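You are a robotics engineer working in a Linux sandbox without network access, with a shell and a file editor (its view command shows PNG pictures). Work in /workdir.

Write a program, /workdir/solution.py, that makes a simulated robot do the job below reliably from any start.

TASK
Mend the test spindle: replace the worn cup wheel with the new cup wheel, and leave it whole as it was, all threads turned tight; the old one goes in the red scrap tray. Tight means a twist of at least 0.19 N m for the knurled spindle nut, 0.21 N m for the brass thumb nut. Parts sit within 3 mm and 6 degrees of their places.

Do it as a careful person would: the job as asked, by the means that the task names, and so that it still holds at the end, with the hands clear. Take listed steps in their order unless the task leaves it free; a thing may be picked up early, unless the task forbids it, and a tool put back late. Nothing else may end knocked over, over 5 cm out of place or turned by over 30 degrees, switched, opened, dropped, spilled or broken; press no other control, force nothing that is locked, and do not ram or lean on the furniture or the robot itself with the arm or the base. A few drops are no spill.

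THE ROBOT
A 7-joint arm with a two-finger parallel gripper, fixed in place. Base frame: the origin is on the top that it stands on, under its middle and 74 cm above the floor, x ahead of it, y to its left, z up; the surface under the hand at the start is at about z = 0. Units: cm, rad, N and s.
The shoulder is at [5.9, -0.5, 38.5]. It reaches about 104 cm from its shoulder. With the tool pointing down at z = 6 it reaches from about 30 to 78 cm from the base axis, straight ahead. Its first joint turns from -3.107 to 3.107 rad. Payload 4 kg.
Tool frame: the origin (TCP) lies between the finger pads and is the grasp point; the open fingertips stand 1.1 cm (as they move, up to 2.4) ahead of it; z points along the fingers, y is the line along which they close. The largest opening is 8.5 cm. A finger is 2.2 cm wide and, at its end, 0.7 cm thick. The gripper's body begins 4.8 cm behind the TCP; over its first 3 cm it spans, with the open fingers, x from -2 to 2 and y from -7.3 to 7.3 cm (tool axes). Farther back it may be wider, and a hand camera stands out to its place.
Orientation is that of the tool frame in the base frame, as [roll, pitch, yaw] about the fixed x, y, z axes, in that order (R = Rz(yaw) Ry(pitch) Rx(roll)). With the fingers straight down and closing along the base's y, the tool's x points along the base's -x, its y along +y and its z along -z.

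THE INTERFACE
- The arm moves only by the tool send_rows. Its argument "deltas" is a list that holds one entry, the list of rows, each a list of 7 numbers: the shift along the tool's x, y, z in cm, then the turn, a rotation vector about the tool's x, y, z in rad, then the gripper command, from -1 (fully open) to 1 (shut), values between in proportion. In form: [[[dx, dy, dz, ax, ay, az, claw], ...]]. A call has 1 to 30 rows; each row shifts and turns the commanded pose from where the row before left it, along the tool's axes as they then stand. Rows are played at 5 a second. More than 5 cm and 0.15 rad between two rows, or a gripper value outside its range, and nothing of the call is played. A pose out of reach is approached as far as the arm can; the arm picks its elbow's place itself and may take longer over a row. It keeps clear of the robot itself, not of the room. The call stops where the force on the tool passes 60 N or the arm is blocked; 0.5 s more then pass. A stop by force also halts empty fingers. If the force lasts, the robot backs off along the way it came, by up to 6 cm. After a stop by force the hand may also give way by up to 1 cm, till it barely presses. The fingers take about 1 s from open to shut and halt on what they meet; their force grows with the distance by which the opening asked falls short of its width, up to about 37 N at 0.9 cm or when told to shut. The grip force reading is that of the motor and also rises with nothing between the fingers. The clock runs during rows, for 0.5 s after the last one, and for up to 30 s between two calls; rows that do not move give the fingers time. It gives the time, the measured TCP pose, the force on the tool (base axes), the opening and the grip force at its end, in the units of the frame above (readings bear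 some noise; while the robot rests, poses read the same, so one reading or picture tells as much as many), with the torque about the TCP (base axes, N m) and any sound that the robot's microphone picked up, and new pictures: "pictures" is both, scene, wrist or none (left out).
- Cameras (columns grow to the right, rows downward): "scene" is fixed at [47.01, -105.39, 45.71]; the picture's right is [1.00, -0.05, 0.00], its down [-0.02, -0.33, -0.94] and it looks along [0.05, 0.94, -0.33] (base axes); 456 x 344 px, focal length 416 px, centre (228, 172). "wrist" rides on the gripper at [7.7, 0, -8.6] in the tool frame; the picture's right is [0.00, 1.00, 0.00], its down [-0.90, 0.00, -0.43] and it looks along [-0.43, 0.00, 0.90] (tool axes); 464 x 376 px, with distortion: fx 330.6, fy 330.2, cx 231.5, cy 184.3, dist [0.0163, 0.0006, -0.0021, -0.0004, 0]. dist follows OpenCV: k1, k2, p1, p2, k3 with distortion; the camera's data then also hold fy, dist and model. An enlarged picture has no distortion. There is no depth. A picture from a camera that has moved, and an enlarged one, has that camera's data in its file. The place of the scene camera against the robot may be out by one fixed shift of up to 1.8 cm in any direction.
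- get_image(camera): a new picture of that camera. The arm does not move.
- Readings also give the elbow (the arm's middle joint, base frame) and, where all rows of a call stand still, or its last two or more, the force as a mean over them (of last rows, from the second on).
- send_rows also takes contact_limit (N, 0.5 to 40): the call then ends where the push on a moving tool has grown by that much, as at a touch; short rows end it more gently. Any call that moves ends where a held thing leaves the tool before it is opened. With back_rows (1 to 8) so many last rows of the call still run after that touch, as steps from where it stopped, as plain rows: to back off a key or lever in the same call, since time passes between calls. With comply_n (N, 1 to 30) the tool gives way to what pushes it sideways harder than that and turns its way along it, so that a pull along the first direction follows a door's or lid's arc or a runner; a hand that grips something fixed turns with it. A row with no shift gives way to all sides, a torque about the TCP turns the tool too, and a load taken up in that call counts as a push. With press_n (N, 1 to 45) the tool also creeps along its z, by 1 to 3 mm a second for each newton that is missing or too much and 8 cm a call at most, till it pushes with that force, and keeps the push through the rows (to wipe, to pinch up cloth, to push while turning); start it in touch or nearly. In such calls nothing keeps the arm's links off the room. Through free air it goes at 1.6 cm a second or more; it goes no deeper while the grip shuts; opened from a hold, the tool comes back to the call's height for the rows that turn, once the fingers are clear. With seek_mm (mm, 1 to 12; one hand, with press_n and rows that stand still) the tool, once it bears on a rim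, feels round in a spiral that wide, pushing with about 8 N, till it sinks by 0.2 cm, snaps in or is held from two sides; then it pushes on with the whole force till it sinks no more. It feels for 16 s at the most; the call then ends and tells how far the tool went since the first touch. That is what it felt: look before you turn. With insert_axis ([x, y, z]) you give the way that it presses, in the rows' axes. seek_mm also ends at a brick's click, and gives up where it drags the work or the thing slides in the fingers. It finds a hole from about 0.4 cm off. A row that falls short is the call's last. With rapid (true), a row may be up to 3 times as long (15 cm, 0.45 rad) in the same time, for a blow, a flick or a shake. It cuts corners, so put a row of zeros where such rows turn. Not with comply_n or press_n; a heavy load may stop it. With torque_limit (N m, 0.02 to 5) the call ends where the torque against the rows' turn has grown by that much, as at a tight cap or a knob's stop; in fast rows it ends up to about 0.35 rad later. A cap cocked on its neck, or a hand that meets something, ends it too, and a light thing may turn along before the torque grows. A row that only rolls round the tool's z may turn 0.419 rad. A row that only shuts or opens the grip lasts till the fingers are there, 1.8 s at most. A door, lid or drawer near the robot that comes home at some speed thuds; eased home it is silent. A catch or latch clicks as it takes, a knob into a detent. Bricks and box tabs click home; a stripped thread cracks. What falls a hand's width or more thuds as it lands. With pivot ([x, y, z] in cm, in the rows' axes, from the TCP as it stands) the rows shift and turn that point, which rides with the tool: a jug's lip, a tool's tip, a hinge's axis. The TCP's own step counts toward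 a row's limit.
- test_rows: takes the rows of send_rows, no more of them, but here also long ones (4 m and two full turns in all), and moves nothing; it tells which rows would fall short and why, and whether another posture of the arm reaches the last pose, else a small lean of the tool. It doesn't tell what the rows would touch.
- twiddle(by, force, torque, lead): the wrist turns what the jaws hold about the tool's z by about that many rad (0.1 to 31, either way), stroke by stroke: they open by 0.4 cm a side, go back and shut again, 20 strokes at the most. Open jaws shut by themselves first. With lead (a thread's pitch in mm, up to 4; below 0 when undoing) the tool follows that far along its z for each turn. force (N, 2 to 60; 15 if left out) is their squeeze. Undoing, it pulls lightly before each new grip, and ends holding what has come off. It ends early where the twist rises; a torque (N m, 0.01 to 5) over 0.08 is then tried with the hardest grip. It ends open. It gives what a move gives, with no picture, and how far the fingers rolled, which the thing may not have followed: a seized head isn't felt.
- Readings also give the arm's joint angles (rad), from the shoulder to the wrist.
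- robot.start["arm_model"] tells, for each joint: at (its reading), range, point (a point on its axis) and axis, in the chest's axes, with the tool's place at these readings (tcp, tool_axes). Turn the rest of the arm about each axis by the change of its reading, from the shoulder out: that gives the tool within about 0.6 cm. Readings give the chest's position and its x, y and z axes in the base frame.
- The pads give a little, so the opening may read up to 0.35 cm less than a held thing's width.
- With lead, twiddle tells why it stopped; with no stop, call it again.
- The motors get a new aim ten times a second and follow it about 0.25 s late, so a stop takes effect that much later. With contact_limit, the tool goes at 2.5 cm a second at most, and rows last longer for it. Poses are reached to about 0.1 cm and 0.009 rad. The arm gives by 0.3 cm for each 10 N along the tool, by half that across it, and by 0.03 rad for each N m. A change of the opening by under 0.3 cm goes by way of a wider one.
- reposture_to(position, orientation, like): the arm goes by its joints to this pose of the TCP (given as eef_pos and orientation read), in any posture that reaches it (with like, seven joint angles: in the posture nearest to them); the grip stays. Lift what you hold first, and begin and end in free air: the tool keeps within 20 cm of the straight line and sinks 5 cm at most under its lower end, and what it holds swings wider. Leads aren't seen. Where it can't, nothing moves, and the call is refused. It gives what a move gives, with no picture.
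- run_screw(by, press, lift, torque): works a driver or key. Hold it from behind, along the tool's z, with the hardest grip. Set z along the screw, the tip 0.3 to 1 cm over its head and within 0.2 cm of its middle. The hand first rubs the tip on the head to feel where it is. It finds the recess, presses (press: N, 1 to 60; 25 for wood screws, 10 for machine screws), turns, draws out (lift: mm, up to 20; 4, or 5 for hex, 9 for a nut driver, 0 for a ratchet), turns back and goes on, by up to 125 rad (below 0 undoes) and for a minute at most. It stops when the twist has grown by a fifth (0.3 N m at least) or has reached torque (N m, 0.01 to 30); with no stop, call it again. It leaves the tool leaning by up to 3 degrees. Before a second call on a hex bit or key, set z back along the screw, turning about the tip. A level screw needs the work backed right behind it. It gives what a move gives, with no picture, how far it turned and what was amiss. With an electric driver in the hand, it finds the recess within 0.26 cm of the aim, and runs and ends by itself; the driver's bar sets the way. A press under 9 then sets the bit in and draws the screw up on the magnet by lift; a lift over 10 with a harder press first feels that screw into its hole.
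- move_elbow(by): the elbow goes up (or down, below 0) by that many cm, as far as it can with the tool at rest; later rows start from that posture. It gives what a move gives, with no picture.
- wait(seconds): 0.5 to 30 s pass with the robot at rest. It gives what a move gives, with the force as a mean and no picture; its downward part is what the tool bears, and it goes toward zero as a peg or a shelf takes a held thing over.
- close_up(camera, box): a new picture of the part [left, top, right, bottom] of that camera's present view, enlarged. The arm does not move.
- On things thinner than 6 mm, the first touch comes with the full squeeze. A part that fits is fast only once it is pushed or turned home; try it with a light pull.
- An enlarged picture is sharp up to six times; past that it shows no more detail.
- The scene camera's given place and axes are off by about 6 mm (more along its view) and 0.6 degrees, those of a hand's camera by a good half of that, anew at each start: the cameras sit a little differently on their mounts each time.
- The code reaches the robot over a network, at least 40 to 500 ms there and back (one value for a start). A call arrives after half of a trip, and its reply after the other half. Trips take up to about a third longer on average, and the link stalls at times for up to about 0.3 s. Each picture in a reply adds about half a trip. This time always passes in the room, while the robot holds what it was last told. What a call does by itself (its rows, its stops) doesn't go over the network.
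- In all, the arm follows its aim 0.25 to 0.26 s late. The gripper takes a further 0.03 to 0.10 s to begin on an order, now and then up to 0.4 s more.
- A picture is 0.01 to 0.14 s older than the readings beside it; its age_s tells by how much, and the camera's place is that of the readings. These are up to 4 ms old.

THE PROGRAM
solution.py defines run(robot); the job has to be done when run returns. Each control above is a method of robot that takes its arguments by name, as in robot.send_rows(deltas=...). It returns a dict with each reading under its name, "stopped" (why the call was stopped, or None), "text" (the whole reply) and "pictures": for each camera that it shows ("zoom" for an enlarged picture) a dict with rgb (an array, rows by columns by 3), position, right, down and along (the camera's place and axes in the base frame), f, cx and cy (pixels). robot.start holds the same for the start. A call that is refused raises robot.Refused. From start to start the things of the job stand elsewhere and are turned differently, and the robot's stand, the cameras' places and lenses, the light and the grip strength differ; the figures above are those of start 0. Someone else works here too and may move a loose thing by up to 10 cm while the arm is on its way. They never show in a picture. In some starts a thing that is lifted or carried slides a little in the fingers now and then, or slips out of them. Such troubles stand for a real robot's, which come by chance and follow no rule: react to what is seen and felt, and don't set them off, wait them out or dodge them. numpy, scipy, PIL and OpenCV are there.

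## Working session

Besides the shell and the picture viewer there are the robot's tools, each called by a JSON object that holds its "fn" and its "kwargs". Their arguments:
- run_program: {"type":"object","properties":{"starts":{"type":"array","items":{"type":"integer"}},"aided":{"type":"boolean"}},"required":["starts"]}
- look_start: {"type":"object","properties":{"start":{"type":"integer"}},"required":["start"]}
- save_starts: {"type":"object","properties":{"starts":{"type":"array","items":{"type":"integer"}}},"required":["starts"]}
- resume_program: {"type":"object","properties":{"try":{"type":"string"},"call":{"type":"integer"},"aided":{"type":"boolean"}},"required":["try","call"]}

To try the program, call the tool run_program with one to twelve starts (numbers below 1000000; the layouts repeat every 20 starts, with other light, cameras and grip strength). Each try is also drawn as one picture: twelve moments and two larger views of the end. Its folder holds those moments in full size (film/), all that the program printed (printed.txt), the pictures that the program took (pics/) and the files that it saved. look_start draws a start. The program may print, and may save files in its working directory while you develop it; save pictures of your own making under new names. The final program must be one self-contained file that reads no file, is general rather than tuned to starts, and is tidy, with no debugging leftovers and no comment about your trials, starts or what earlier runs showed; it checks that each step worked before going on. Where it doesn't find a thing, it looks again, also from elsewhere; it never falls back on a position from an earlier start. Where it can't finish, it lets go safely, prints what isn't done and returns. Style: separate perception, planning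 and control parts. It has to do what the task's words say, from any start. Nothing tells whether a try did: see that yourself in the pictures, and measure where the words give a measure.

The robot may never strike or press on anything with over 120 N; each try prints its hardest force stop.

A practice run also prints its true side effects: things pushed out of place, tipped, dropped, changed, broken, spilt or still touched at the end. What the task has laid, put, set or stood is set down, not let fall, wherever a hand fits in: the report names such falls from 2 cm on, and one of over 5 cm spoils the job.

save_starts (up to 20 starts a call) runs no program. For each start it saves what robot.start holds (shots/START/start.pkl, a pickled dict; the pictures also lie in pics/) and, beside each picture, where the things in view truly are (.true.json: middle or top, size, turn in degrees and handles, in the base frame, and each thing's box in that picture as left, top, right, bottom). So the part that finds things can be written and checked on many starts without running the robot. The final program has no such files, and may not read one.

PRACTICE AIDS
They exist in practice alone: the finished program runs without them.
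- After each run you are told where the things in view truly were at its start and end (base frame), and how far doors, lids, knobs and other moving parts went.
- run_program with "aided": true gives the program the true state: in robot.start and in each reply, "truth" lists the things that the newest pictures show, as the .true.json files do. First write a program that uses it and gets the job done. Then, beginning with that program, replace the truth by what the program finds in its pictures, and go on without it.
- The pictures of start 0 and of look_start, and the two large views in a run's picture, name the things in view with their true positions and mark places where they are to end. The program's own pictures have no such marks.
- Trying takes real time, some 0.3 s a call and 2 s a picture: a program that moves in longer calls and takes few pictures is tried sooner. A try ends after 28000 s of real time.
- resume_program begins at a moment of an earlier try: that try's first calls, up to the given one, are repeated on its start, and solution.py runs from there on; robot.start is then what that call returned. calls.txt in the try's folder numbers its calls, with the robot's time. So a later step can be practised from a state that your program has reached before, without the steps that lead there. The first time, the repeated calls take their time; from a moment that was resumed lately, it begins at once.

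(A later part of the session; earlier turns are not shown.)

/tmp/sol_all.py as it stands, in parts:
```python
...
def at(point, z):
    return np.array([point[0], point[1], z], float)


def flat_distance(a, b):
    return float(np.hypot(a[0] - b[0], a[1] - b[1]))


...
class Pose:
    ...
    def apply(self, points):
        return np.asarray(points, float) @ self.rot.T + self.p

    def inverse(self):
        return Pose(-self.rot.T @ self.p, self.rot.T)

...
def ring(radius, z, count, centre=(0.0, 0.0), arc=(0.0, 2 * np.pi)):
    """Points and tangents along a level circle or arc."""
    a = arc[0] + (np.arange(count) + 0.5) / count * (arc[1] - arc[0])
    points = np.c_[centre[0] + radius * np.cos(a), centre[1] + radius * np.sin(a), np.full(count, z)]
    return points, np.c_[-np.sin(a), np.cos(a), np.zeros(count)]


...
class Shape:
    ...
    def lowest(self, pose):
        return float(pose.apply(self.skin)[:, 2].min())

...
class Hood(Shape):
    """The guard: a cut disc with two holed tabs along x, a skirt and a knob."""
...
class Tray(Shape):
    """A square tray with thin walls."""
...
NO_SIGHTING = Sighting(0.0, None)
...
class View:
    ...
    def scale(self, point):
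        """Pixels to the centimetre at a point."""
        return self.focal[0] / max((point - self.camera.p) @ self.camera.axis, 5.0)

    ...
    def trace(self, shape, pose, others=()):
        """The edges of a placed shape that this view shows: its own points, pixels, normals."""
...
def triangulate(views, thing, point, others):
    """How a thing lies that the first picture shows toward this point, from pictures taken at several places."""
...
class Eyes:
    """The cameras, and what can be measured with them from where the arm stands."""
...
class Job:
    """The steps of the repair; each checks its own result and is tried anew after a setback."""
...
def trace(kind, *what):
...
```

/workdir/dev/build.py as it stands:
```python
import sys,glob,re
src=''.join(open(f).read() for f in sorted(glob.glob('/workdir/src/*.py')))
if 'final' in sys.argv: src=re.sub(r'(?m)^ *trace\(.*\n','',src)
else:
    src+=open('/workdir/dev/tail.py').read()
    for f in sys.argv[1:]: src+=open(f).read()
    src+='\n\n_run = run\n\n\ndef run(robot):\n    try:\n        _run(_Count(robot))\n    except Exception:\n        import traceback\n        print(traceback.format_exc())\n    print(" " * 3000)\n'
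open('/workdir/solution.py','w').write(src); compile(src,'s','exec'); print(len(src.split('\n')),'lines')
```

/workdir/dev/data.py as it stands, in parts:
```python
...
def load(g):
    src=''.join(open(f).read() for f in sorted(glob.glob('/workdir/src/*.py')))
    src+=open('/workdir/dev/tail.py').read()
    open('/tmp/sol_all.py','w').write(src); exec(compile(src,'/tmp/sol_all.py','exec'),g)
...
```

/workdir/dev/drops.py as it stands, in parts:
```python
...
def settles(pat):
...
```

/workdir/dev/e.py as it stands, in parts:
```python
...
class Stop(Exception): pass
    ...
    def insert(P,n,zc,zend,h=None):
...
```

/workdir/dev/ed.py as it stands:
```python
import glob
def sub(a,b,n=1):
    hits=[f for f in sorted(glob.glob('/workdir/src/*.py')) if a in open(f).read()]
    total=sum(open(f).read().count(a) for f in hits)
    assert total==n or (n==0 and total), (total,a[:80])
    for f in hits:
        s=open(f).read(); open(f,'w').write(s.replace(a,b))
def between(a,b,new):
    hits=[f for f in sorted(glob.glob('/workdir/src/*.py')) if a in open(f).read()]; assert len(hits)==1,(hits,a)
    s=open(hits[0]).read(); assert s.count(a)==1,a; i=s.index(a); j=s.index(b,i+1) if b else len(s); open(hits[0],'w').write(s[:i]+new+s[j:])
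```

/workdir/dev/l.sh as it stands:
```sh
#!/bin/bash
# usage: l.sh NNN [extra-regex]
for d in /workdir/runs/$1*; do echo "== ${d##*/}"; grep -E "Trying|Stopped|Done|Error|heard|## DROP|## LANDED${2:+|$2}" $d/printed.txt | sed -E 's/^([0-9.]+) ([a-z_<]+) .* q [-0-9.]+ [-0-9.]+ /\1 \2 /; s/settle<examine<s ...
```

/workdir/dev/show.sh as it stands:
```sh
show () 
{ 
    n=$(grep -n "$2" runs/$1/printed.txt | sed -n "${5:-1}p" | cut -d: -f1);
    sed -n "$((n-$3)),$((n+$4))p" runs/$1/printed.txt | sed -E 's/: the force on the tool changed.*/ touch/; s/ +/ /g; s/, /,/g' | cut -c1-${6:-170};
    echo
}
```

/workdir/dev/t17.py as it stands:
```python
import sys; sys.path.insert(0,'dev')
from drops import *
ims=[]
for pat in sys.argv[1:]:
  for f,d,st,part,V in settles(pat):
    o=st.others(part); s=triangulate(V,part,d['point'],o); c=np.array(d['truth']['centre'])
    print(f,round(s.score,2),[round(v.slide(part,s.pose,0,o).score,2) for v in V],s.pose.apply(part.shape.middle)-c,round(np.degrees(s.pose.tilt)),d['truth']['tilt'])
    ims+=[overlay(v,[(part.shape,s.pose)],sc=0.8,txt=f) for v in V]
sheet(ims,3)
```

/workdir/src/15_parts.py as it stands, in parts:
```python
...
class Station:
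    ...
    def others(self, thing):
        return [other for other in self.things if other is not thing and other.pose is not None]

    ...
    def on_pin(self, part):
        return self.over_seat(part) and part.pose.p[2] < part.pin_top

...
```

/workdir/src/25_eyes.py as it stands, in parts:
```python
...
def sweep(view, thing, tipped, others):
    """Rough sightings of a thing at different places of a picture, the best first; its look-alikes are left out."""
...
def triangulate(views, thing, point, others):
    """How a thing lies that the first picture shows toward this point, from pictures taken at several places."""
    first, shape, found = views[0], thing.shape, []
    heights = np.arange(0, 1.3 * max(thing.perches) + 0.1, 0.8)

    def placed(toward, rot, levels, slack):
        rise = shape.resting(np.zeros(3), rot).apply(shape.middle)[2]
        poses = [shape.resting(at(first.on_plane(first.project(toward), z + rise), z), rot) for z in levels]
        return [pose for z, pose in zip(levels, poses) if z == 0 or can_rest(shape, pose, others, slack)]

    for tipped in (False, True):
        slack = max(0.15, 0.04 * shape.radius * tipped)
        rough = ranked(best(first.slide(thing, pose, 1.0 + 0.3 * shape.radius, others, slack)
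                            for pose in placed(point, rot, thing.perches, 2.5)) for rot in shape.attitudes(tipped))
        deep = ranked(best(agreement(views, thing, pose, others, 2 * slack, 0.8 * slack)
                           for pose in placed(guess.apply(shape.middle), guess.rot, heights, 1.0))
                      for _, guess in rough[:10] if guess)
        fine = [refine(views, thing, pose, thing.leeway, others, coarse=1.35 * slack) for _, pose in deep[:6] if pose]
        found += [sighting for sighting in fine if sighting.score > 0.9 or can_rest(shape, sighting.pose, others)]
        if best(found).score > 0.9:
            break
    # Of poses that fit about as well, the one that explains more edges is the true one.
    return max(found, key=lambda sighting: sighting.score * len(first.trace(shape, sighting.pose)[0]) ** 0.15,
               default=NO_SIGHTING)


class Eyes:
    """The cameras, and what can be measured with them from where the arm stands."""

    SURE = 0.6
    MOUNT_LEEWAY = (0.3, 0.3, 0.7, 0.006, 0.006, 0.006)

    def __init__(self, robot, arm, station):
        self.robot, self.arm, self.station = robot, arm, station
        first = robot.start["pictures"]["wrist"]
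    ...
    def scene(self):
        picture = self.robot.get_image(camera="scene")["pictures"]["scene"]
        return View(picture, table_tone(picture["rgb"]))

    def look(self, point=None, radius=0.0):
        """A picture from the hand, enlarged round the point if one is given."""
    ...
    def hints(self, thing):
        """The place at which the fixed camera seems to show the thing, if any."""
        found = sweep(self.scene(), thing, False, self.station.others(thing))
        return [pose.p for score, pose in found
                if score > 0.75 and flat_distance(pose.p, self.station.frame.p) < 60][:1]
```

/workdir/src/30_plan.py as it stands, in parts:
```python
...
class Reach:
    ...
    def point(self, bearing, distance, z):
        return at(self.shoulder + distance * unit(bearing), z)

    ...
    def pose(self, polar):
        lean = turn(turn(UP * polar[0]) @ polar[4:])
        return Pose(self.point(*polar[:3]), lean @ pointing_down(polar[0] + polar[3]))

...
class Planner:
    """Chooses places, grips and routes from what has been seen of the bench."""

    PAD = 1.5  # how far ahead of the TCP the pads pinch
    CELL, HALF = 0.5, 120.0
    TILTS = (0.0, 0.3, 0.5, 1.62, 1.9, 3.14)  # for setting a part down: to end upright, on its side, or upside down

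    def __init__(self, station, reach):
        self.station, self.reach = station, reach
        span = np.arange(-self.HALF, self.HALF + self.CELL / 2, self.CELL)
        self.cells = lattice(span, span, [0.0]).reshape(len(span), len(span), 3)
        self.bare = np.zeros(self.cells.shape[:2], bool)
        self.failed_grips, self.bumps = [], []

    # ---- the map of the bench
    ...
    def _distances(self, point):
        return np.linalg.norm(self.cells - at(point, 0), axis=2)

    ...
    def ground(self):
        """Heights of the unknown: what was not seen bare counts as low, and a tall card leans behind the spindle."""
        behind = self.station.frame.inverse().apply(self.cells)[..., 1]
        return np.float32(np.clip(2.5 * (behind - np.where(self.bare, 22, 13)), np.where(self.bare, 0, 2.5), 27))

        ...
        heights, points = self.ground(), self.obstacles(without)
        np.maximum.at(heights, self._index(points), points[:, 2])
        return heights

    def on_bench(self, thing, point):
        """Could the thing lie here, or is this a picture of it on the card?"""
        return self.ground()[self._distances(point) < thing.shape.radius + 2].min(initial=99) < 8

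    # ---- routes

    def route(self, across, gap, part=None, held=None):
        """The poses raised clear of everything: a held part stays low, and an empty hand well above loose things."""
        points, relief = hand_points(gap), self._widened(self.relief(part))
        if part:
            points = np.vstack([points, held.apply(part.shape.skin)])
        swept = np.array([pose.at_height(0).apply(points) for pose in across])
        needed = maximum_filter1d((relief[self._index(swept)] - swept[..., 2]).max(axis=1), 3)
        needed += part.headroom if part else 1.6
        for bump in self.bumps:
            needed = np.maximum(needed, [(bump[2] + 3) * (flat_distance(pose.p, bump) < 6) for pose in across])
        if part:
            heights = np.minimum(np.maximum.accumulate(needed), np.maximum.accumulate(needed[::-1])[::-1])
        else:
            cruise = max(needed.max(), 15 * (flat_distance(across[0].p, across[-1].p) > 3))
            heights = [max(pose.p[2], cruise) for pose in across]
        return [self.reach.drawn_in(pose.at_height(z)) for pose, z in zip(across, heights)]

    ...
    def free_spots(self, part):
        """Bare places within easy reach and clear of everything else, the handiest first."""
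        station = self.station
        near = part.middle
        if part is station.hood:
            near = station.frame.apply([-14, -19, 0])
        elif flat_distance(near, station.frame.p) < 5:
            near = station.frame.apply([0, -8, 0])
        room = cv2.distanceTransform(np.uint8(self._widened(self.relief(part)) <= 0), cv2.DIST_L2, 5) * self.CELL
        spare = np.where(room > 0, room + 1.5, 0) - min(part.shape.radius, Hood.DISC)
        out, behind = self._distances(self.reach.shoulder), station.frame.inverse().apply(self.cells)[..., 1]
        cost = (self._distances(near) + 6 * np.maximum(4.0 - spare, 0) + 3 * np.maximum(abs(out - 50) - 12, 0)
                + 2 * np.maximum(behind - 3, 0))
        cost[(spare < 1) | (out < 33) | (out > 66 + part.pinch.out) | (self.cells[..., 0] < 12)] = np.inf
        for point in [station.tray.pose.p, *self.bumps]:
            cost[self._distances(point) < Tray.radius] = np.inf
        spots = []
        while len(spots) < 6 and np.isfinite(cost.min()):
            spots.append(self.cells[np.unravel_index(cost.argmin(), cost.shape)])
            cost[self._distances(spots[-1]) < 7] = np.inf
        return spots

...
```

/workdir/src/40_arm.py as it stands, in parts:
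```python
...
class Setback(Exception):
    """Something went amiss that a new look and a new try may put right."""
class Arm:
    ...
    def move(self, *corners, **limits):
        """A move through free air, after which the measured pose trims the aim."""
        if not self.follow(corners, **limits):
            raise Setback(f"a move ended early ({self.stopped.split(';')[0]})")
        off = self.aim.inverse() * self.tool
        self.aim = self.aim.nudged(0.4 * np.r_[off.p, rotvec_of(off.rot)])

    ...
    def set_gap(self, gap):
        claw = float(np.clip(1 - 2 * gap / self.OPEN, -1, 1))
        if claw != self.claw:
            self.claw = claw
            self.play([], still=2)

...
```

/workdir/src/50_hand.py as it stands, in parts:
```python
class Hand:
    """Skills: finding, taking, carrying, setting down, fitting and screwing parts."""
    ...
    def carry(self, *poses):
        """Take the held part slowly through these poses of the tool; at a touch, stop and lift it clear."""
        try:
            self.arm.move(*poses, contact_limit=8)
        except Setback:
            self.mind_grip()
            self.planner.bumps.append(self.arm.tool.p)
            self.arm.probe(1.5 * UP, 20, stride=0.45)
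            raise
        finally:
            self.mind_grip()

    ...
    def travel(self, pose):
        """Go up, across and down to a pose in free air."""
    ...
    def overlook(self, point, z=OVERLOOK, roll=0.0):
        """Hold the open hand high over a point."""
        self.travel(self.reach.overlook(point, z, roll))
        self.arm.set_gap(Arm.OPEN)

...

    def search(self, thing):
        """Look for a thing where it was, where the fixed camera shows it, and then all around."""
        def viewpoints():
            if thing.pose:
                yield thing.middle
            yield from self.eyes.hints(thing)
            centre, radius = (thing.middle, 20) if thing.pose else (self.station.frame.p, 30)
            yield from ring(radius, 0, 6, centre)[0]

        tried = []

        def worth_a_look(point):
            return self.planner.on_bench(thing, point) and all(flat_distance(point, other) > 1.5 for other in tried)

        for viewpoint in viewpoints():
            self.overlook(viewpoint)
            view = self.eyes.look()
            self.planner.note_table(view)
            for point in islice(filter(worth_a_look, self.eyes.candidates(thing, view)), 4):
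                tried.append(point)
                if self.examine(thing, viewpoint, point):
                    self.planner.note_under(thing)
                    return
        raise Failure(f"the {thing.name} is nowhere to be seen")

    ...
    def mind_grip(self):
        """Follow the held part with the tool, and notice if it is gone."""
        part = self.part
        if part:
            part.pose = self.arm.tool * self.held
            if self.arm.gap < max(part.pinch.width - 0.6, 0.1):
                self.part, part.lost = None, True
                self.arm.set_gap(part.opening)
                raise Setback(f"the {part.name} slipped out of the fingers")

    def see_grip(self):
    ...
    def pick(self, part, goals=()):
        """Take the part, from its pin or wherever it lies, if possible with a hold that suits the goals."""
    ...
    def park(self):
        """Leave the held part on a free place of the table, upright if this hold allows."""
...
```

{"fn": "run_program", "kwargs": {"starts": [2,6,7,11,15,17,18,0], "aided": true}}

```text
start 2: the program ran to its end; ended at 1646 s after 675 calls; force stops 0; side effects: none; picture: runs/027_start2/film.png
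truly, at the start (base frame, cm): new cup wheel middle [75.2, 31.2, 2.0], turned -159.0 degrees; wheel flange middle [48.0, 26.9, 8.5], turned 180.0 degrees; wheel hood middle [48.0, 25.4, 10.5], turned 180.0 degrees; knurled spindle nut middle [48.0, 26.9, 10.9], turned 180.0 degrees; brass thumb nut middle [39.8, 26.9, 13.9], turned 180.0 degrees; worn cup wheel middle [48.0, 26.9, 8.0], turned 180.0 degrees; scrap top [12.0, 25.4, 0.4], turned 180.0 degrees; welded test plate middle [22.0, 47.9, 0.7], turned -176.0 degrees; red scrap tray middle [12.0, 25.4, 1.5], turned 180.0 degrees
truly, at the end (base frame, cm): new cup wheel middle [48.0, 26.9, 8.0], turned 126.0 degrees; wheel flange middle [47.9, 26.9, 8.5], turned -162.0 degrees; wheel hood middle [49.2, 44.7, 5.2], turned 41.0 degrees; knurled spindle nut middle [48.0, 26.8, 10.9], turned 137.0 degrees; brass thumb nut middle [29.6, 30.0, 0.9], turned 9.0 degrees; worn cup wheel middle [14.4, 27.8, 2.4], turned -46.0 degrees; spindle leaflet middle [57.2, -3.3, 13.3], turned -163.0 degrees; welded test plate middle [22.0, 47.9, 0.7], turned -176.0 degrees; red scrap tray middle [12.0, 25.4, 1.5], turned 180.0 degrees

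start 6: the program ran to its end; ended at 1421 s after 641 calls; force stops 0; side effects: none; picture: runs/027_start6/film.png
truly, at the start (base frame, cm): new cup wheel middle [79.2, -21.7, 2.0], turned 45.0 degrees; wheel flange middle [48.0, -23.1, 8.5], turned 180.0 degrees; wheel hood middle [48.0, -24.6, 10.5], turned -180.0 degrees; knurled spindle nut middle [48.0, -23.1, 10.9], turned 180.0 degrees; brass thumb nut middle [39.8, -23.1, 13.9], turned 180.0 degrees; worn cup wheel middle [48.0, -23.1, 8.0], turned 180.0 degrees; scrap top [12.0, -24.6, 0.4], turned 180.0 degrees; spindle leaflet middle [34.3, -58.3, 13.3], turned -176.0 degrees
truly, at the end (base frame, cm): new cup wheel middle [47.9, -23.1, 8.0], turned 135.0 degrees; wheel flange middle [48.0, -23.0, 8.5], turned 21.0 degrees; wheel hood middle [48.0, -24.6, 10.5], turned 180.0 degrees; knurled spindle nut middle [48.0, -23.1, 10.9], turned 63.0 degrees; brass thumb nut middle [39.8, -23.1, 13.9], turned 146.0 degrees; worn cup wheel middle [11.8, -24.9, 2.4], turned 115.0 degrees; scrap top [12.0, -24.6, 0.4], turned 180.0 degrees

start 7: the program ran to its end; ended at 1531 s after 595 calls; force stops 0; side effects: none; picture: runs/027_start7/film.png
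truly, at the start (base frame, cm): new cup wheel middle [72.0, 24.8, 2.0], turned -37.0 degrees; wheel flange middle [48.0, 26.9, 8.5], turned 180.0 degrees; wheel hood middle [48.0, 25.4, 10.5], turned 180.0 degrees; knurled spindle nut middle [48.0, 26.9, 10.9], turned 180.0 degrees; brass thumb nut middle [39.8, 26.9, 13.9], turned 180.0 degrees; worn cup wheel middle [48.0, 26.9, 8.0], turned 180.0 degrees; scrap top [12.0, 25.4, 0.4], turned 180.0 degrees; welded test plate middle [22.0, 47.9, 0.7], turned -176.0 degrees; red scrap tray middle [12.0, 25.4, 1.5], turned 180.0 degrees; spindle leaflet middle [39.8, -0.7, 13.3], turned -168.0 degrees
truly, at the end (base frame, cm): new cup wheel middle [48.0, 26.9, 8.0], turned -76.0 degrees; wheel flange middle [48.1, 26.9, 8.5], turned 112.0 degrees; wheel hood middle [48.1, 25.4, 10.5], turned 180.0 degrees; knurled spindle nut middle [48.0, 26.9, 10.9], turned 7.0 degrees; brass thumb nut middle [39.8, 26.9, 13.9], turned 152.0 degrees; worn cup wheel middle [14.3, 27.9, 2.4], turned -46.0 degrees; scrap top [12.0, 25.4, 0.4], turned 180.0 degrees; spindle leaflet middle [39.8, -0.7, 13.3], turned -168.0 degrees

start 11: the program ran to its end; ended at 4265 s after 1692 calls; force stops 5, the hardest at 64 N; side effects: none; picture: runs/027_start11/film.png
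truly, at the start (base frame, cm): new cup wheel middle [81.4, 18.4, 2.0], turned 81.0 degrees; wheel flange middle [53.0, 21.9, 8.5], turned 180.0 degrees; wheel hood middle [53.0, 20.4, 10.5], turned 180.0 degrees; knurled spindle nut middle [53.0, 21.9, 10.9], turned 180.0 degrees; brass thumb nut middle [44.8, 21.9, 13.9], turned 180.0 degrees; worn cup wheel middle [53.0, 21.9, 8.0], turned 180.0 degrees; scrap top [17.0, 20.4, 0.4], turned 180.0 degrees
truly, at the end (base frame, cm): new cup wheel middle [81.4, 18.4, 2.0], turned 81.0 degrees; wheel hood middle [53.9, 41.0, 5.2], turned 5.0 degrees; knurled spindle nut middle [38.5, 35.0, 1.1], turned 33.0 degrees; brass thumb nut middle [35.1, 24.2, 0.9], turned 133.0 degrees; worn cup wheel middle [53.0, 21.9, 8.0], turned -180.0 degrees; scrap top [17.0, 20.4, 0.4], turned 180.0 degrees; spindle leaflet middle [48.9, -10.7, 13.3], turned -179.0 degrees

start 15: the program ran to its end; ended at 1136 s after 522 calls; force stops 0; side effects: none; picture: runs/027_start15/film.png
truly, at the start (base frame, cm): new cup wheel middle [74.4, 20.3, 2.0], turned -51.0 degrees; wheel flange middle [48.0, 26.9, 8.5], turned 180.0 degrees; wheel hood middle [48.0, 25.4, 10.5], turned 180.0 degrees; knurled spindle nut middle [48.0, 26.9, 10.9], turned 180.0 degrees; brass thumb nut middle [39.8, 26.9, 13.9], turned 180.0 degrees; worn cup wheel middle [48.0, 26.9, 8.0], turned 180.0 degrees; scrap top [12.0, 25.4, 0.4], turned 180.0 degrees; spindle leaflet middle [39.0, -1.3, 13.3], turned 175.0 degrees
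truly, at the end (base frame, cm): new cup wheel middle [48.0, 26.9, 8.0], turned 52.0 degrees; wheel flange middle [48.0, 26.8, 8.5], turned -62.0 degrees; wheel hood middle [48.1, 25.5, 10.4], turned -180.0 degrees; knurled spindle nut middle [48.0, 26.9, 10.9], turned 79.0 degrees; brass thumb nut middle [29.5, 30.0, 0.9], turned -86.0 degrees; worn cup wheel middle [14.3, 27.7, 2.4], turned -143.0 degrees; welded test plate middle [22.0, 47.9, 0.7], turned -176.0 degrees; red scrap tray middle [12.0, 25.4, 1.5], turned 180.0 degrees; spindle leaflet middle [39.0, -1.3, 13.3], turned 175.0 degrees

start 17: the program ran to its end; ended at 1217 s after 522 calls; force stops 0; side effects: none; picture: runs/027_start17/film.png
truly, at the start (base frame, cm): new cup wheel middle [13.6, 28.1, 2.0], turned 34.0 degrees; wheel flange middle [39.0, -6.3, 8.5], turned -45.0 degrees; wheel hood middle [40.0, -5.2, 10.5], turned -45.0 degrees; knurled spindle nut middle [39.0, -6.3, 10.9], turned -45.0 degrees; brass thumb nut middle [44.8, -12.1, 13.9], turned -45.0 degrees; worn cup wheel middle [39.0, -6.3, 8.0], turned -45.0 degrees; scrap top [65.5, -30.7, 0.4], turned -45.0 degrees; welded test plate middle [42.5, -39.5, 0.7], turned -41.0 degrees; red scrap tray middle [65.5, -30.7, 1.5], turned -45.0 degrees
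truly, at the end (base frame, cm): new cup wheel middle [13.6, 28.1, 2.0], turned 34.0 degrees; wheel flange middle [39.0, -6.3, 8.5], turned -45.0 degrees; wheel hood middle [28.7, -30.7, 5.2], turned 136.0 degrees; brass thumb nut middle [52.1, -19.6, 0.9], turned -104.0 degrees; worn cup wheel middle [39.0, -6.3, 8.0], turned -44.0 degrees; scrap top [65.5, -30.7, 0.4], turned -45.0 degrees; spindle leaflet middle [63.5, 9.9, 13.3], turned -60.0 degrees

start 18: the program ran to its end; ended at 1075 s after 450 calls; force stops 0; side effects: none; picture: runs/027_start18/film.png
truly, at the start (base frame, cm): new cup wheel middle [31.3, 20.4, 2.0], turned 80.0 degrees; wheel flange middle [46.0, -13.4, 8.5], turned -45.0 degrees; wheel hood middle [47.1, -12.3, 10.5], turned -45.0 degrees; knurled spindle nut middle [46.0, -13.4, 10.9], turned -45.0 degrees; brass thumb nut middle [51.8, -19.2, 13.9], turned -45.0 degrees; worn cup wheel middle [46.0, -13.4, 8.0], turned -45.0 degrees; scrap top [72.5, -37.8, 0.4], turned -45.0 degrees; spindle leaflet middle [68.5, 6.3, 13.3], turned -52.0 degrees; welded test plate middle [49.6, -46.6, 0.7], turned -41.0 degrees
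truly, at the end (base frame, cm): new cup wheel middle [53.8, 5.7, 2.0], turned -179.0 degrees; wheel flange middle [55.5, -34.5, 1.6], turned -10.0 degrees; wheel hood middle [32.0, -28.1, 5.2], turned 135.0 degrees; knurled spindle nut middle [47.4, -33.5, 1.1], turned -178.0 degrees; brass thumb nut middle [59.6, -26.4, 0.9], turned 60.0 degrees; worn cup wheel middle [71.5, -37.1, 2.4], turned -177.0 degrees; spindle leaflet middle [71.0, 7.9, 13.3], turned -57.0 degrees

start 0: the program ran to its end; ended at 2032 s after 811 calls; force stops 0; side effects: none; picture: runs/027_start0/film.png
truly, at the start (base frame, cm): new cup wheel middle [37.1, 10.9, 2.0], turned -85.0 degrees; wheel flange middle [46.0, -13.4, 8.5], turned -45.0 degrees; wheel hood middle [47.1, -12.3, 10.5], turned -45.0 degrees; knurled spindle nut middle [46.0, -13.4, 10.9], turned -45.0 degrees; brass thumb nut middle [51.8, -19.2, 13.9], turned -45.0 degrees; worn cup wheel middle [46.0, -13.4, 8.0], turned -45.0 degrees; scrap top [72.5, -37.8, 0.4], turned -45.0 degrees; spindle leaflet middle [60.5, 15.7, 13.3], turned -45.0 degrees
truly, at the end (base frame, cm): new cup wheel middle [46.0, -13.4, 8.0], turned -155.0 degrees; wheel flange middle [46.0, -13.3, 8.5], turned -124.0 degrees; wheel hood middle [31.9, -28.1, 5.2], turned 135.0 degrees; knurled spindle nut middle [46.0, -13.3, 10.9], turned 20.0 degrees; brass thumb nut middle [59.0, -26.5, 0.9], turned 177.0 degrees; worn cup wheel middle [71.5, -37.1, 2.4], turned -90.0 degrees; spindle leaflet middle [60.8, 16.0, 13.3], turned -45.0 degrees; welded test plate middle [49.6, -46.6, 0.7], turned -41.0 degrees; red scrap tray middle [72.5, -37.8, 1.5], turned -45.0 degrees
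```

```bash
cd /workdir; cat > dev/k.sh <<'E'
#!/bin/bash
bash /workdir/dev/l.sh "$@" | grep -v heard | awk '/LANDED unseen|NO, off/{n++; if(n>2) next} /DROP|==/{n=0} /DROP/{d=1; printf "%s ", $0; next} /slipped out/{ if(d){d=0; next} } {print}' | sed -E 's/ call [0-9]+ ## LANDED ([0-9]+) [a-z ]+/ -> \1 /; s/## //'
E
bash dev/k.sh 027
```

```text
== 027_start0
DROP new cup wheel local [-17.9 9.7 10.1] -> 3 [-11.5 16.6 2. ] tilt 0 err [-0.1 0. -0. ] 0
DROP wheel flange local [ 0.3 -1.2 13.2] -> 4 [-0.1 -2.5 10.7] tilt 63 NO, off 6
LANDED 5 wheel flange [-0.1 -2.5 10.7] tilt 63 NO, off 12
LANDED 22 wheel flange [-0.1 -2.5 10.7] tilt 63 err [-0. -0. -0.] 62
DROP knurled spindle nut local [10.1 -7.9 9.2] -> 23 [ 8.5 -11.5 1.1] tilt 180 err [ 0. -0. -0.] 0
Trying again: the fingers did not shut on the knurled spindle nut.
Trying again: the knurled spindle nut is not where it was seen.
Trying again: the fingers did not shut on the knurled spindle nut.
Trying again: the fingers did not shut on the knurled spindle nut.
Trying again: the fingers did not shut on the knurled spindle nut.
Trying again: the fingers did not shut on the knurled spindle nut.
Trying again: the fingers did not shut on the knurled spindle nut.
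Trying again: the fingers did not shut on the knurled spindle nut.
Trying again: the fingers did not shut on the knurled spindle nut.
Stopped: it went amiss too often.
== 027_start11
DROP brass thumb nut local [ 8.2 0. 16.1] -> 3 [ 8.3 0. 14.7] tilt 14 err [-0.9 -0.1 -0.8] 34
DROP wheel hood local [ 0.1 -2.4 10.7] -> 4 [ 0.9 -6.2 10.2] tilt 0 err [ 0.1 -1.5 -0.1] 0
DROP knurled spindle nut local [ 7.9 -8.5 9.8] -> 5 [ 7.6 -10.6 1.1] tilt 0 err [-0.1 -0. -0. ] 0
DROP wheel flange local [ 1.1 -4.9 13.3] -> 6 [ -0.9 -19.7 1.6] tilt 111 NO, off 44
LANDED 7 wheel flange [ -0.9 -19.7 1.6] tilt 111 NO, off 13
Trying again: a move ended early (stopped in row 21: the force on the tool passed its limit at 60 N (the readings are from after the stop)).
Trying again: a move ended early (stopped in row 21: the force on the tool passed its limit at 61 N (the readings are from after the stop)).
Trying again: a move ended early (stopped in row 30: the force on the tool passed its limit at 61 N (the readings are from after the stop)).
Trying again: a move ended early (stopped in row 1 touch
Trying again: a move ended early (stopped in row 21: the force on the tool passed its limit at 64 N (the readings are from after the stop)).
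Trying again: a move ended early (stopped in row 1 touch
Trying again: a move ended early (stopped in row 21: the force on the tool passed its limit at 62 N (the readings are from after the stop)).
Trying again: a move ended early (stopped in row 1 touch
Trying again: a move ended early (stopped in row 30: the arm was blocked (hand on something outside)).
Stopped: it went amiss too often.
== 027_start15
DROP brass thumb nut local [11.7 -1.5 16.3] -> 3 [16.7 3.1 0.9] tilt 180 err [-0.1 -0.1 0. ] 179
LANDED 4 brass thumb nut [18.7 -3. 1.4] tilt 90 err [-0.1 -0.1 -0. ] 88
DROP knurled spindle nut local [ 4.3 -5.2 13. ] -> 5 [ 4.2 -5.2 6.1] tilt 0 err [-0.1 -0. 0.1] 0
DROP worn cup wheel local [21.6 -4.9 11.5] -> 6 [16.4 -2.8 3.1] tilt 14 err [-0. -0. 0.1] 14
DROP wheel flange local [ 10.6 -20.2 7.9] -> 7 [ 10.5 -20.2 1.3] tilt 0 err [-0.1 -0. 0. ] 0
Trying again: the brass thumb nut is not where it was seen.
LANDED 8 brass thumb nut [14.1 0.3 0.9] tilt 180 err [-0.1 -0. 0. ] 0
Stopped: the fingers cannot get at the brass thumb nut.
== 027_start17
DROP brass thumb nut local [14.7 0.1 14.7] -> 3 [14.8 0.1 0.9] tilt 0 err [ 0. -0. 0.] 0
DROP wheel hood local [-0.1 -0.2 10.7] -> 4 [ 0.1 -1.6 11.3] tilt 9 err [1.1 1. 0.2] 9
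DROP knurled spindle nut local [ 6.8 -7.6 11.3] -> 5 [ 7.4 -24.6 1.1] tilt 0 NO, off 14
LANDED 6 knurled spindle nut [ 7.4 -24.6 1.1] tilt 0 NO, off 25
Stopped: the knurled spindle nut is nowhere to be seen.
== 027_start18
DROP brass thumb nut local [ 8.2 -0. 15.4] -> 3 [ 8.2 -0. 14.7] tilt 0 NO, off 13
LANDED 4 brass thumb nut [ 8.2 -0. 14.7] tilt 0 NO, off 20
LANDED 15 brass thumb nut [ 8.2 -0. 14.7] tilt 0 err [0. 0. 0.1] 0
DROP wheel flange local [ 1.2 -5.6 12.7] -> 16 [ 9.7 -9.2 1.6] tilt 111 err [-0. -0. 0.1] 110
LANDED 17 wheel flange [20.9 -7.8 1.6] tilt 111 err [0.1 0. 0.1] 111
DROP worn cup wheel local [17.2 2.1 12.4] -> 18 [15.6 -0.7 3.5] tilt 8 err [-0.1 -0. -0.1] 8
DROP new cup wheel local [-8.9 7.6 16.2] -> 19 [-8. 19. 2.] tilt 180 err [-0. 0. 0.] 180
Stopped: the fingers cannot get at the new cup wheel.
== 027_start2
DROP brass thumb nut local [14. -2.1 13.3] -> 3 [14. -2.1 0.9] tilt 0 err [ 0. -0.1 0. ] 0
DROP knurled spindle nut local [ 7.6 -7.9 10.4] -> 4 [ 7.3 -9.9 1.1] tilt 180 err [ 0.1 -0.1 -0. ] 0
Trying again: the fingers did not shut on the knurled spindle nut.
Trying again: the knurled spindle nut is not where it was seen.
Trying again: the fingers did not shut on the knurled spindle nut.
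Trying again: the fingers did not shut on the knurled spindle nut.
Trying again: the fingers did not shut on the knurled spindle nut.
Trying again: the fingers did not shut on the knurled spindle nut.
Trying again: the fingers did not shut on the knurled spindle nut.
Trying again: the fingers did not shut on the knurled spindle nut.
Trying again: the fingers did not shut on the knurled spindle nut.
Trying again: the fingers did not shut on the knurled spindle nut.
Stopped: it went amiss too often.
== 027_start6
DROP brass thumb nut local [ 5.4 -9.5 9.2] -> 3 [ 5.4 -9.5 0.9] tilt 0 err [-0. 0.1 0. ] 0
DROP wheel flange local [-0.3 -2.2 13.2] -> 4 [-0.5 -2.4 10.7] tilt 61 NO, off 28
LANDED 5 wheel flange [-0.5 -2.4 10.7] tilt 61 NO, off 48
LANDED 7 wheel flange [-0.5 -2.4 10.7] tilt 61 err [-0. 0. -0.] 61
DROP worn cup wheel local [22.5 6.9 4.8] -> 8 [21.7 6.3 2. ] tilt 0 err [-0. 0.1 0. ] 0
DROP wheel hood local [ 0. -8.6 5.8] -> 9 [ -0.6 -22.6 4.3] tilt 153 err [0.4 1.3 0.8] 153
LANDED 10 wheel hood [-13.6 -19.5 4.5] tilt 90 err [-0.2 0. 1.7] 90
Trying again: the brass thumb nut is not where it was seen.
Done
== 027_start7
DROP wheel hood local [ -0. -10.8 2.3] -> 3 [ -0.3 -12.4 5.5] tilt 4 err [-0. -1.5 0.1] 4
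DROP knurled spindle nut local [ 4.7 -5.6 11.9] -> 4 [ 4.7 -5.6 6.1] tilt 0 err [-0.1 0. -0.1] 0
DROP wheel flange local [ 8.5 -24.3 8.3] -> 5 [ 8.5 -24.3 1.3] tilt 0 err [-0. 0. 0.] 0
Trying again: the wheel flange is not where it was seen.
LANDED 6 wheel flange [ 17.4 -19.9 1.3] tilt 0 err [-0. -0. 0.] 0
DROP new cup wheel local [-23.3 2.1 3.9] -> 7 [-22.3 1.8 2. ] tilt 0 err [-0. 0.1 0. ] 0
DROP brass thumb nut local [15.8 -2.7 10.1] -> 8 [17.4 -2.3 0.9] tilt 0 err [-0.1 -0. 0.1] 4
Done
```

```bash
cd /workdir && . dev/show.sh; show 027_start11 "ended early" 4 3 1 260; grep -E "passed its limit|blocked" runs/027_start11/printed.txt | grep -v Trying | cut -c1-140; python dev/t17.py 027_start0/settle23.pkl 027_start2/settle4.pkl 027_start15/settle8.pkl
```

```text
 #467 settle settle<_told_settle<examine<search<pick<take wheel flange 0.27 [6.51 0.2 1.63] tilt 43.6 head -87.9
## LANDED unseen False
1114.9 move<travel<overlook [51.75,6.82,35.82] [3.14,0.002,0.152] F [0.06,-0.62,0.27] M -0.01 gap 8.54 q 0.14 0.059
1120.0 move<travel<overlook [38.4,-22.83,31.99] [3.108,-0.077,-0.005] F [1.4,3.9,1.8] M 0.01 gap 8.32 q 0.326 0.744 stops so far: 1,the hardest at 60 N stopped in row 21: the force on the tool passed its limit at 60 N (the readings are from after the stop); th
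Trying again: a move ended early (stopped in row 21: the force on the tool passed its limit at 60 N (the readings are from after the stop)).
1123.0 back_off<free_hand [37.85,-22.66,36.69] [-3.135,-0.084,-0.028] F [-0.2,3.0,-1.69] M 0.01 gap 8.32 q 0.332 0.742 stops so far: 1,the hardest at 60 N
1129.7 move<travel<overlook [52.64,26.46,37.87] [-3.113,-0.026,0.508] F [-0.15,0.11,-0.12] M -0.02 gap 8.35 q 0.023 0.026 stops so far: 1,the hardest at 60 N
1132.3 move<travel<overlook [52.29,26.65,37.16] [-3.126,-0.014,0.522] F [0.3,-0.07,-0.31] M 0.03 gap 8.35 q 0.023 0.024 stops so far: 1,the hardest at 60 N

1120.0 move<travel<overlook [38.4, -22.83, 31.99] [3.108, -0.077, -0.005] F [1.4, 3.9, 1.8] M 0.01 gap 8.32 q 0.326 0.744 stops so far: 1, t
1645.9 move<travel<overlook [38.91, -22.78, 31.89] [3.117, -0.059, -0.002] F [1.5, 5.0, 1.1] M 0.02 gap 8.35 q 0.716 0.888 stops so far: 2, 
1682.6 move<travel<overlook [34.77, -22.9, 29.9] [3.107, -0.047, 0.391] F [0.1, 0.1, -0.4] M 0.0 gap 8.19 q 0.658 1.337 stops so far: 3, the
2718.2 move<travel<overlook [38.87, -22.89, 31.87] [3.086, -0.063, 0.019] F [2.3, 4.1, 1.5] M -0.03 gap 8.39 q 0.763 0.897 stops so far: 4, 
3754.1 move<travel<overlook [38.88, -22.76, 31.91] [3.119, -0.065, -0.002] F [0.7, 3.3, 1.4] M 0.0 gap 8.39 q 0.735 0.904 stops so far: 5, t
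4258.7 move<travel<overlook [36.7, -22.45, 30.47] [3.137, -0.092, 0.227] F [1.7, 5.3, 2.9] M 0.22 gap 8.51 q 0.173 1.03 stops so far: 6, the
027_start0/settle23.pkl 0.95 [0.94, 0.96, 0.95] [ 0.006 -0.042 -0.109] 1 180
027_start2/settle4.pkl 0.97 [0.96, 0.97, 0.97] [ 0.094 -0.121 -0.22 ] 2 180
027_start15/settle8.pkl 0.95 [0.96, 0.95, 0.95] [-0.067 -0.046 -0.112] 2 180
```

View /workdir/dev/a.png

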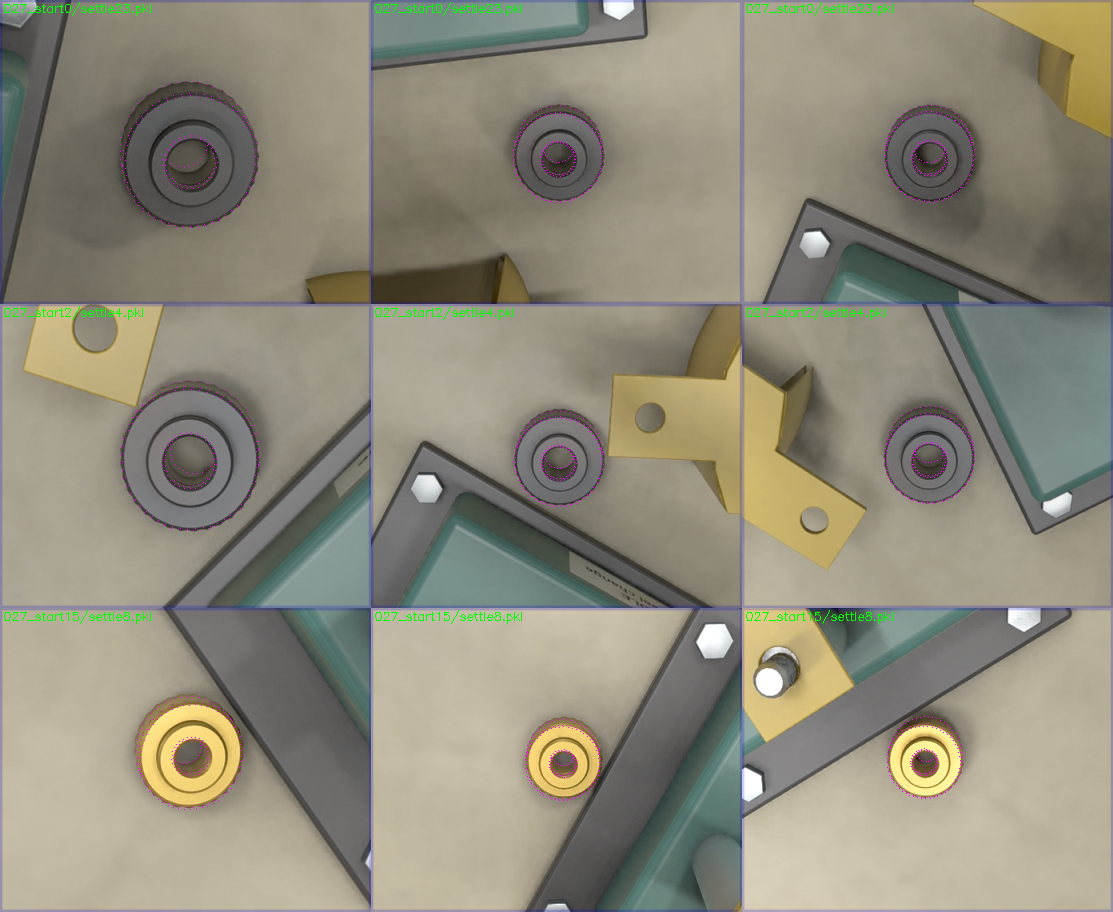

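```bash
cd /workdir && cat > /tmp/t.py <<'E'
import sys; sys.path.insert(0,'dev')
import drops
from drops import *
_r=refine
def rf(V,t,p,*a,**k):
    s=_r(V,t,p,*a,**k); print('   ',round(np.degrees(p.tilt)),round(t.shape.lowest(p),1),'->',round(s.score,2),round(np.degrees(s.pose.tilt)),round(t.shape.lowest(s.pose),2),len(V[0].trace(t.shape,s.pose)[0])); return s
drops.refine=rf
for pat in ['027_start0/settle23.pkl','027_start2/settle4.pkl','027_start15/settle8.pkl','027_start15/settle3.pkl','027_start15/settle5.pkl','027_start7/settle8.pkl','027_start7/settle5.pkl','023_start1/settle4.pkl']:
  for f,d,st,part,V in settles(pat):
    print(f,part.name,d['truth']['tilt']); triangulate(V,part,d['point'],st.others(part))
E
python /tmp/t.py; . dev/show.sh; show 027_start15 "brass thumb nut is not where" 2 0;  show 027_start15 "LANDED 4" 0 17 | tail -9; show 027_start2 "did not shut" 3 0
```

```text
027_start0/settle23.pkl knurled spindle nut 180
    0 0.0 -> 0.95 1 -0.1 214
    180 0.0 -> 0.96 179 0.24 194
027_start2/settle4.pkl knurled spindle nut 180
    0 0.0 -> 0.97 2 -0.23 213
    180 0.0 -> 0.98 180 0.15 191
027_start15/settle8.pkl brass thumb nut 180
    180 0.0 -> 0.97 178 -0.03 195
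    0 0.0 -> 0.95 2 -0.17 213
027_start15/settle3.pkl brass thumb nut 180
    180 0.0 -> 0.96 179 0.09 194
    0 0.0 -> 0.95 2 -0.14 210
027_start15/settle5.pkl knurled spindle nut 0
    0 4.8 -> 0.97 1 5.13 215
    180 4.8 -> 0.58 177 5.11 193
027_start7/settle8.pkl brass thumb nut 0
    0 0.0 -> 0.96 4 -0.12 210
    180 0.0 -> 0.5 168 -0.06 193
027_start7/settle5.pkl wheel flange 0
    0 0.8 -> 0.98 0 -0.1 290
    180 0.0 -> 0.79 174 -1.29 164
023_start1/settle4.pkl wheel flange 180
    180 0.8 -> 0.95 178 0.12 128
    0 2.4 -> 0.56 7 2.07 307
1078.9 set_gap<reach_for<pick<fetch [30.74,26.85,6.84] [-3.14,0.431,-1.054] F [-3.14,0.31,1.72] M -0.01 gap 4.32 q 0.105 -0.188
 #496 confirm confirm<reach_for<pick<fetch<fit brass thumb nut 0.01 [28.56 28.74 1.35] tilt 87.9 head 29.5
Trying again: the brass thumb nut is not where it was seen.

 #144 confirm confirm<see_grip<check_grip<steer<take_off wheel hood 0.88 [47.87 26.92 7.82] tilt 0.7 head -179.9
315.1 move<carry<_drop_carry [47.92,26.89,18.36] [3.138,0.012,-1.567] F [0.24,0.2,-3.36] M 0.0 gap 2.4 q 0.213 -1.958
 #146 confirm confirm<see_grip<check_grip<steer<take_off wheel hood 0.86 [47.84 26.88 7.99] tilt 0.3 head 0.4
317.4 move<carry<_drop_carry [48.04,26.93,21.11] [3.138,0.014,-1.566] F [0.21,-0.25,-2.91] M 0.02 gap 2.4 q 0.223 -1.967
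 #148 confirm confirm<see_grip<check_grip<steer<take_off wheel hood 0.87 [47.93 26.91 10.74] tilt 0.3 head 0.4
321.3 move<carry<_drop_carry [48.06,33.73,21.07] [-3.14,0.016,-1.574] F [-0.18,0.08,-3.18] M -0.04 gap 2.4 q 0.232 -2.086
 #150 confirm confirm<see_grip<check_grip<steer<take_off wheel hood 0.89 [48.04 33.77 10.71] tilt 0.2 head -0.1
324.5 move<carry<_drop_carry [47.88,33.98,16.16] [-3.14,0.016,-1.566] F [0.06,0.05,-3.57] M -0.03 gap 2.4 q 0.218 -2.068

814.0 move<regrip<screw_on [48.09,26.86,13.67] [-3.141,-0.002,2.67] F [-0.08,-0.47,0.12] M -0.01 gap 5.07 q -1.171 1.244
815.7 set_gap<close_on<regrip<screw_on [48.08,26.86,13.82] [3.14,0.0,2.67] F [0.06,0.14,1.76] M -0.01 gap 2.1 q -1.173 1.244
817.3 set_gap<close_on<regrip<screw_on [48.1,26.84,13.7] [3.14,0.003,2.67] F [-0.05,0.26,0.65] M 0.0 gap 5.07 q -1.169 1.239
Trying again: the fingers did not shut on the knurled spindle nut.
```

```bash
cd /workdir && grep -n "within_workplace" src/*.py; cat > /tmp/e.py <<'E'
import sys; sys.path.insert(0,'/workdir/dev')
from ed import *
between('''    # Of poses that fit about as well''','''class Eyes:''','''    return max(found, key=conviction, default=NO_SIGHTING)


''')
sub('''    for tipped in (False, True):
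        slack =''','''    def conviction(sighting):
        """Of poses that fit about as well, the one that explains more edges is the true one."""
        cells = first.trace(shape, sighting.pose)[1] // (0.3 * first.scale(point))
        return sighting.score * len(np.unique(cells, axis=0)) ** 0.25

    for tipped in (False, True):
        slack =''')
sub('''            self.arm.set_gap(part.opening)
            raise Setback(f"the fingers did not shut''','''            self.arm.set_gap(part.opening)
            part.lost = True
            raise Setback(f"the fingers did not shut''')
between('''    def on_bench(self, thing, point):''','''    # ---- routes''','''    def within_workplace(self, point):
        """The nearest point of the bench round the spindle, over which the arm has room to move."""
        frame = self.station.frame
        return frame.apply(np.clip(frame.inverse().apply(point), *self.WORKPLACE))

    def on_bench(self, thing, point):
        """Could the thing lie here, or is this too far off, or a picture of it on the card?"""
        return (flat_distance(point, self.within_workplace(point)) < 12
                and self.ground()[self._distances(point) < thing.shape.radius + 2].min(initial=99) < 8)

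''')
sub('''    CELL, HALF = 0.5, 120.0
''','''    CELL, HALF = 0.5, 120.0
    WORKPLACE = ((-45, -30, 0), (45, 18, 0))  # its corners, in the spindle's frame
''')
sub("self.travel(self.reach.overlook(point, z, roll))","self.travel(self.reach.overlook(self.planner.within_workplace(point), z, roll))")
sub('''        if thing.pose:
            strays =''','''        if thing.pose:
            yield thing.middle
            strays =''')
between('''    def search(self, thing):''','''            self.overlook(viewpoint)
            view = self.eyes.look()''','''    def viewpoints(self, thing):
        """Where to look: where the thing was, where the fixed camera shows it, all around, and under the hood."""
        hood = self.station.hood
        if thing.pose:
            yield thing.middle
        yield from (point for point in self.eyes.hints(thing) if self.planner.on_bench(thing, point))
        centre, radius = (thing.middle, 20) if thing.pose else (self.station.frame.p, 30)
        yield from ring(radius, 0, 6, centre)[0]
        if thing.shape.radius < Hood.DISC and not self.station.on_pin(hood):
            covered = hood.middle
            self.planner.keep_clear.append(at(covered, 2))
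            self.pick(hood)
            self.park()
            yield covered

    def search(self, thing):
        tried = []

        def worth_a_look(point):
            return self.planner.on_bench(thing, point) and all(np.linalg.norm(point - other) > 1.5 for other in tried)

        for viewpoint in self.viewpoints(thing):
''')
sub("self.failed_grips, self.bumps = [], []","self.failed_grips, self.keep_clear = [], []")
sub('''        for bump in self.bumps:
            needed = np.maximum(needed, [(bump[2] + 3) * (flat_distance(pose.p, bump) < 6) for pose in across])''','''        for point in self.keep_clear:
            needed = np.maximum(needed, [(point[2] + 3) * (flat_distance(pose.p, point) < 6) for pose in across])''')
sub("*self.bumps]","*self.keep_clear]")
sub("planner.bumps","planner.keep_clear",2)
sub("cost[self._distances(point) < Tray.radius] = np.inf","cost[self._distances(point) < 7 + part.shape.radius] = np.inf")
between('''        """The place at which the fixed camera''','''\n\n\n''' if False else None,'''        """The places at which the fixed camera seems to show the thing."""
        found = sweep(self.scene(), thing, False, self.station.others(thing))
        return [pose.p for score, pose in found if score > 0.75][:3]
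''')
E
cp -r src /tmp/src_bak && python /tmp/e.py && sed -n '/def search/,/def examine/p' src/50_hand.py && tail -5 src/25_eyes.py && cat > dev/t20.py <<'E'
import sys; sys.path.insert(0,'dev')
from drops import *
from multiprocessing import Pool
cv2.setNumThreads(1)
def one(pat):
  d=pickle.load(open('/workdir/runs/'+pat,'rb'))
  if not d['truth'] or 'hood' in d['name'] or flat_distance(d['point'],d['truth']['centre'])>2.5: return
  for f,d,st,part,V in settles(pat):
    s=triangulate(V,part,d['point'],st.others(part)); t=d['truth']
    if not s.pose: return False,f+' none'
    err=np.linalg.norm(s.pose.apply(part.shape.middle)-t['centre']); dt=abs(np.degrees(s.pose.tilt)-t['tilt'])
    return err<0.6 and dt<8 and s.score>0.66, f"{f} {part.name} score {s.score:.2f} err {err:.1f} tilt {np.degrees(s.pose.tilt):.0f} true {t['tilt']} off {flat_distance(d['point'],t['centre']):.1f}"
with Pool(2) as p: R=[r for r in p.imap(one,[f[14:] for pat in sys.argv[1:] for f in sorted(glob.glob('/workdir/runs/'+pat+'/settle*.pkl'))]) if r]
print(sum(r[0] for r in R),'of',len(R))
for r in R:
    if not r[0]: print(r[1])
E
time OMP_NUM_THREADS=1 python dev/t20.py '02*'
```

```text
    def search(self, thing):
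        tried = []

        def worth_a_look(point):
            return self.planner.on_bench(thing, point) and all(np.linalg.norm(point - other) > 1.5 for other in tried)

        for viewpoint in self.viewpoints(thing):
            self.overlook(viewpoint)
            view = self.eyes.look()
            self.planner.note_table(view)
            for point in islice(filter(worth_a_look, self.eyes.candidates(thing, view)), 4):
                tried.append(point)
                if self.examine(thing, viewpoint, point):
                    self.planner.note_under(thing)
                    return
        raise Failure(f"the {thing.name} is nowhere to be seen")

    def examine(self, thing, viewpoint, point):

    def hints(self, thing):
        """The places at which the fixed camera seems to show the thing."""
        found = sweep(self.scene(), thing, False, self.station.others(thing))
        return [pose.p for score, pose in found if score > 0.75][:3]
85 of 87
023_start13/settle3.pkl brass thumb nut score 0.81 err 0.3 tilt 13 true 0 off 0.2
023_start16/settle3.pkl brass thumb nut score 0.90 err 0.3 tilt 14 true 0 off 0.2
real	1m18.332s
user	2m0.449s
sys	0m12.852s
```

```bash
cd /workdir && python - <<'E'
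import sys; sys.path.insert(0,'/workdir/dev')
from ed import *
sub("        spare = np.where(room > 0, room + 1.5, 0) - min(part.shape.radius, Hood.DISC)","        spare = np.where(room > 0, room + 1.5, 0) - foot")
sub('''        station = self.station
        near = part.middle
''','''        station, near, foot = self.station, part.middle, min(part.shape.radius, Hood.DISC)
''')
sub("< 7 + part.shape.radius] = np.inf","< 7 + foot] = np.inf")
E
cat > dev/x_under.py <<'E'


# ---- development only: the knurled nut stays unseen until the hood has been moved
CHANCE = dict.fromkeys(CHANCE, 0.0); CHANCE["knurled spindle nut"] = 1.0
_cands, _park, _parks = Eyes.candidates, Hand.park, [0]
def _cpark(self):
    _parks[0] += self.part is self.station.hood
    _park(self)
Hand.park = _cpark
Eyes.candidates = lambda self, thing, view: iter(()) if thing is self.station.knurled and _parks[0] == 1 else _cands(self, thing, view)
_steps = Job.steps
Job.steps = lambda self: _steps(self)[:6]
E
python dev/build.py dev/x_drop.py dev/x_under.py
```

```text
1853 lines
```

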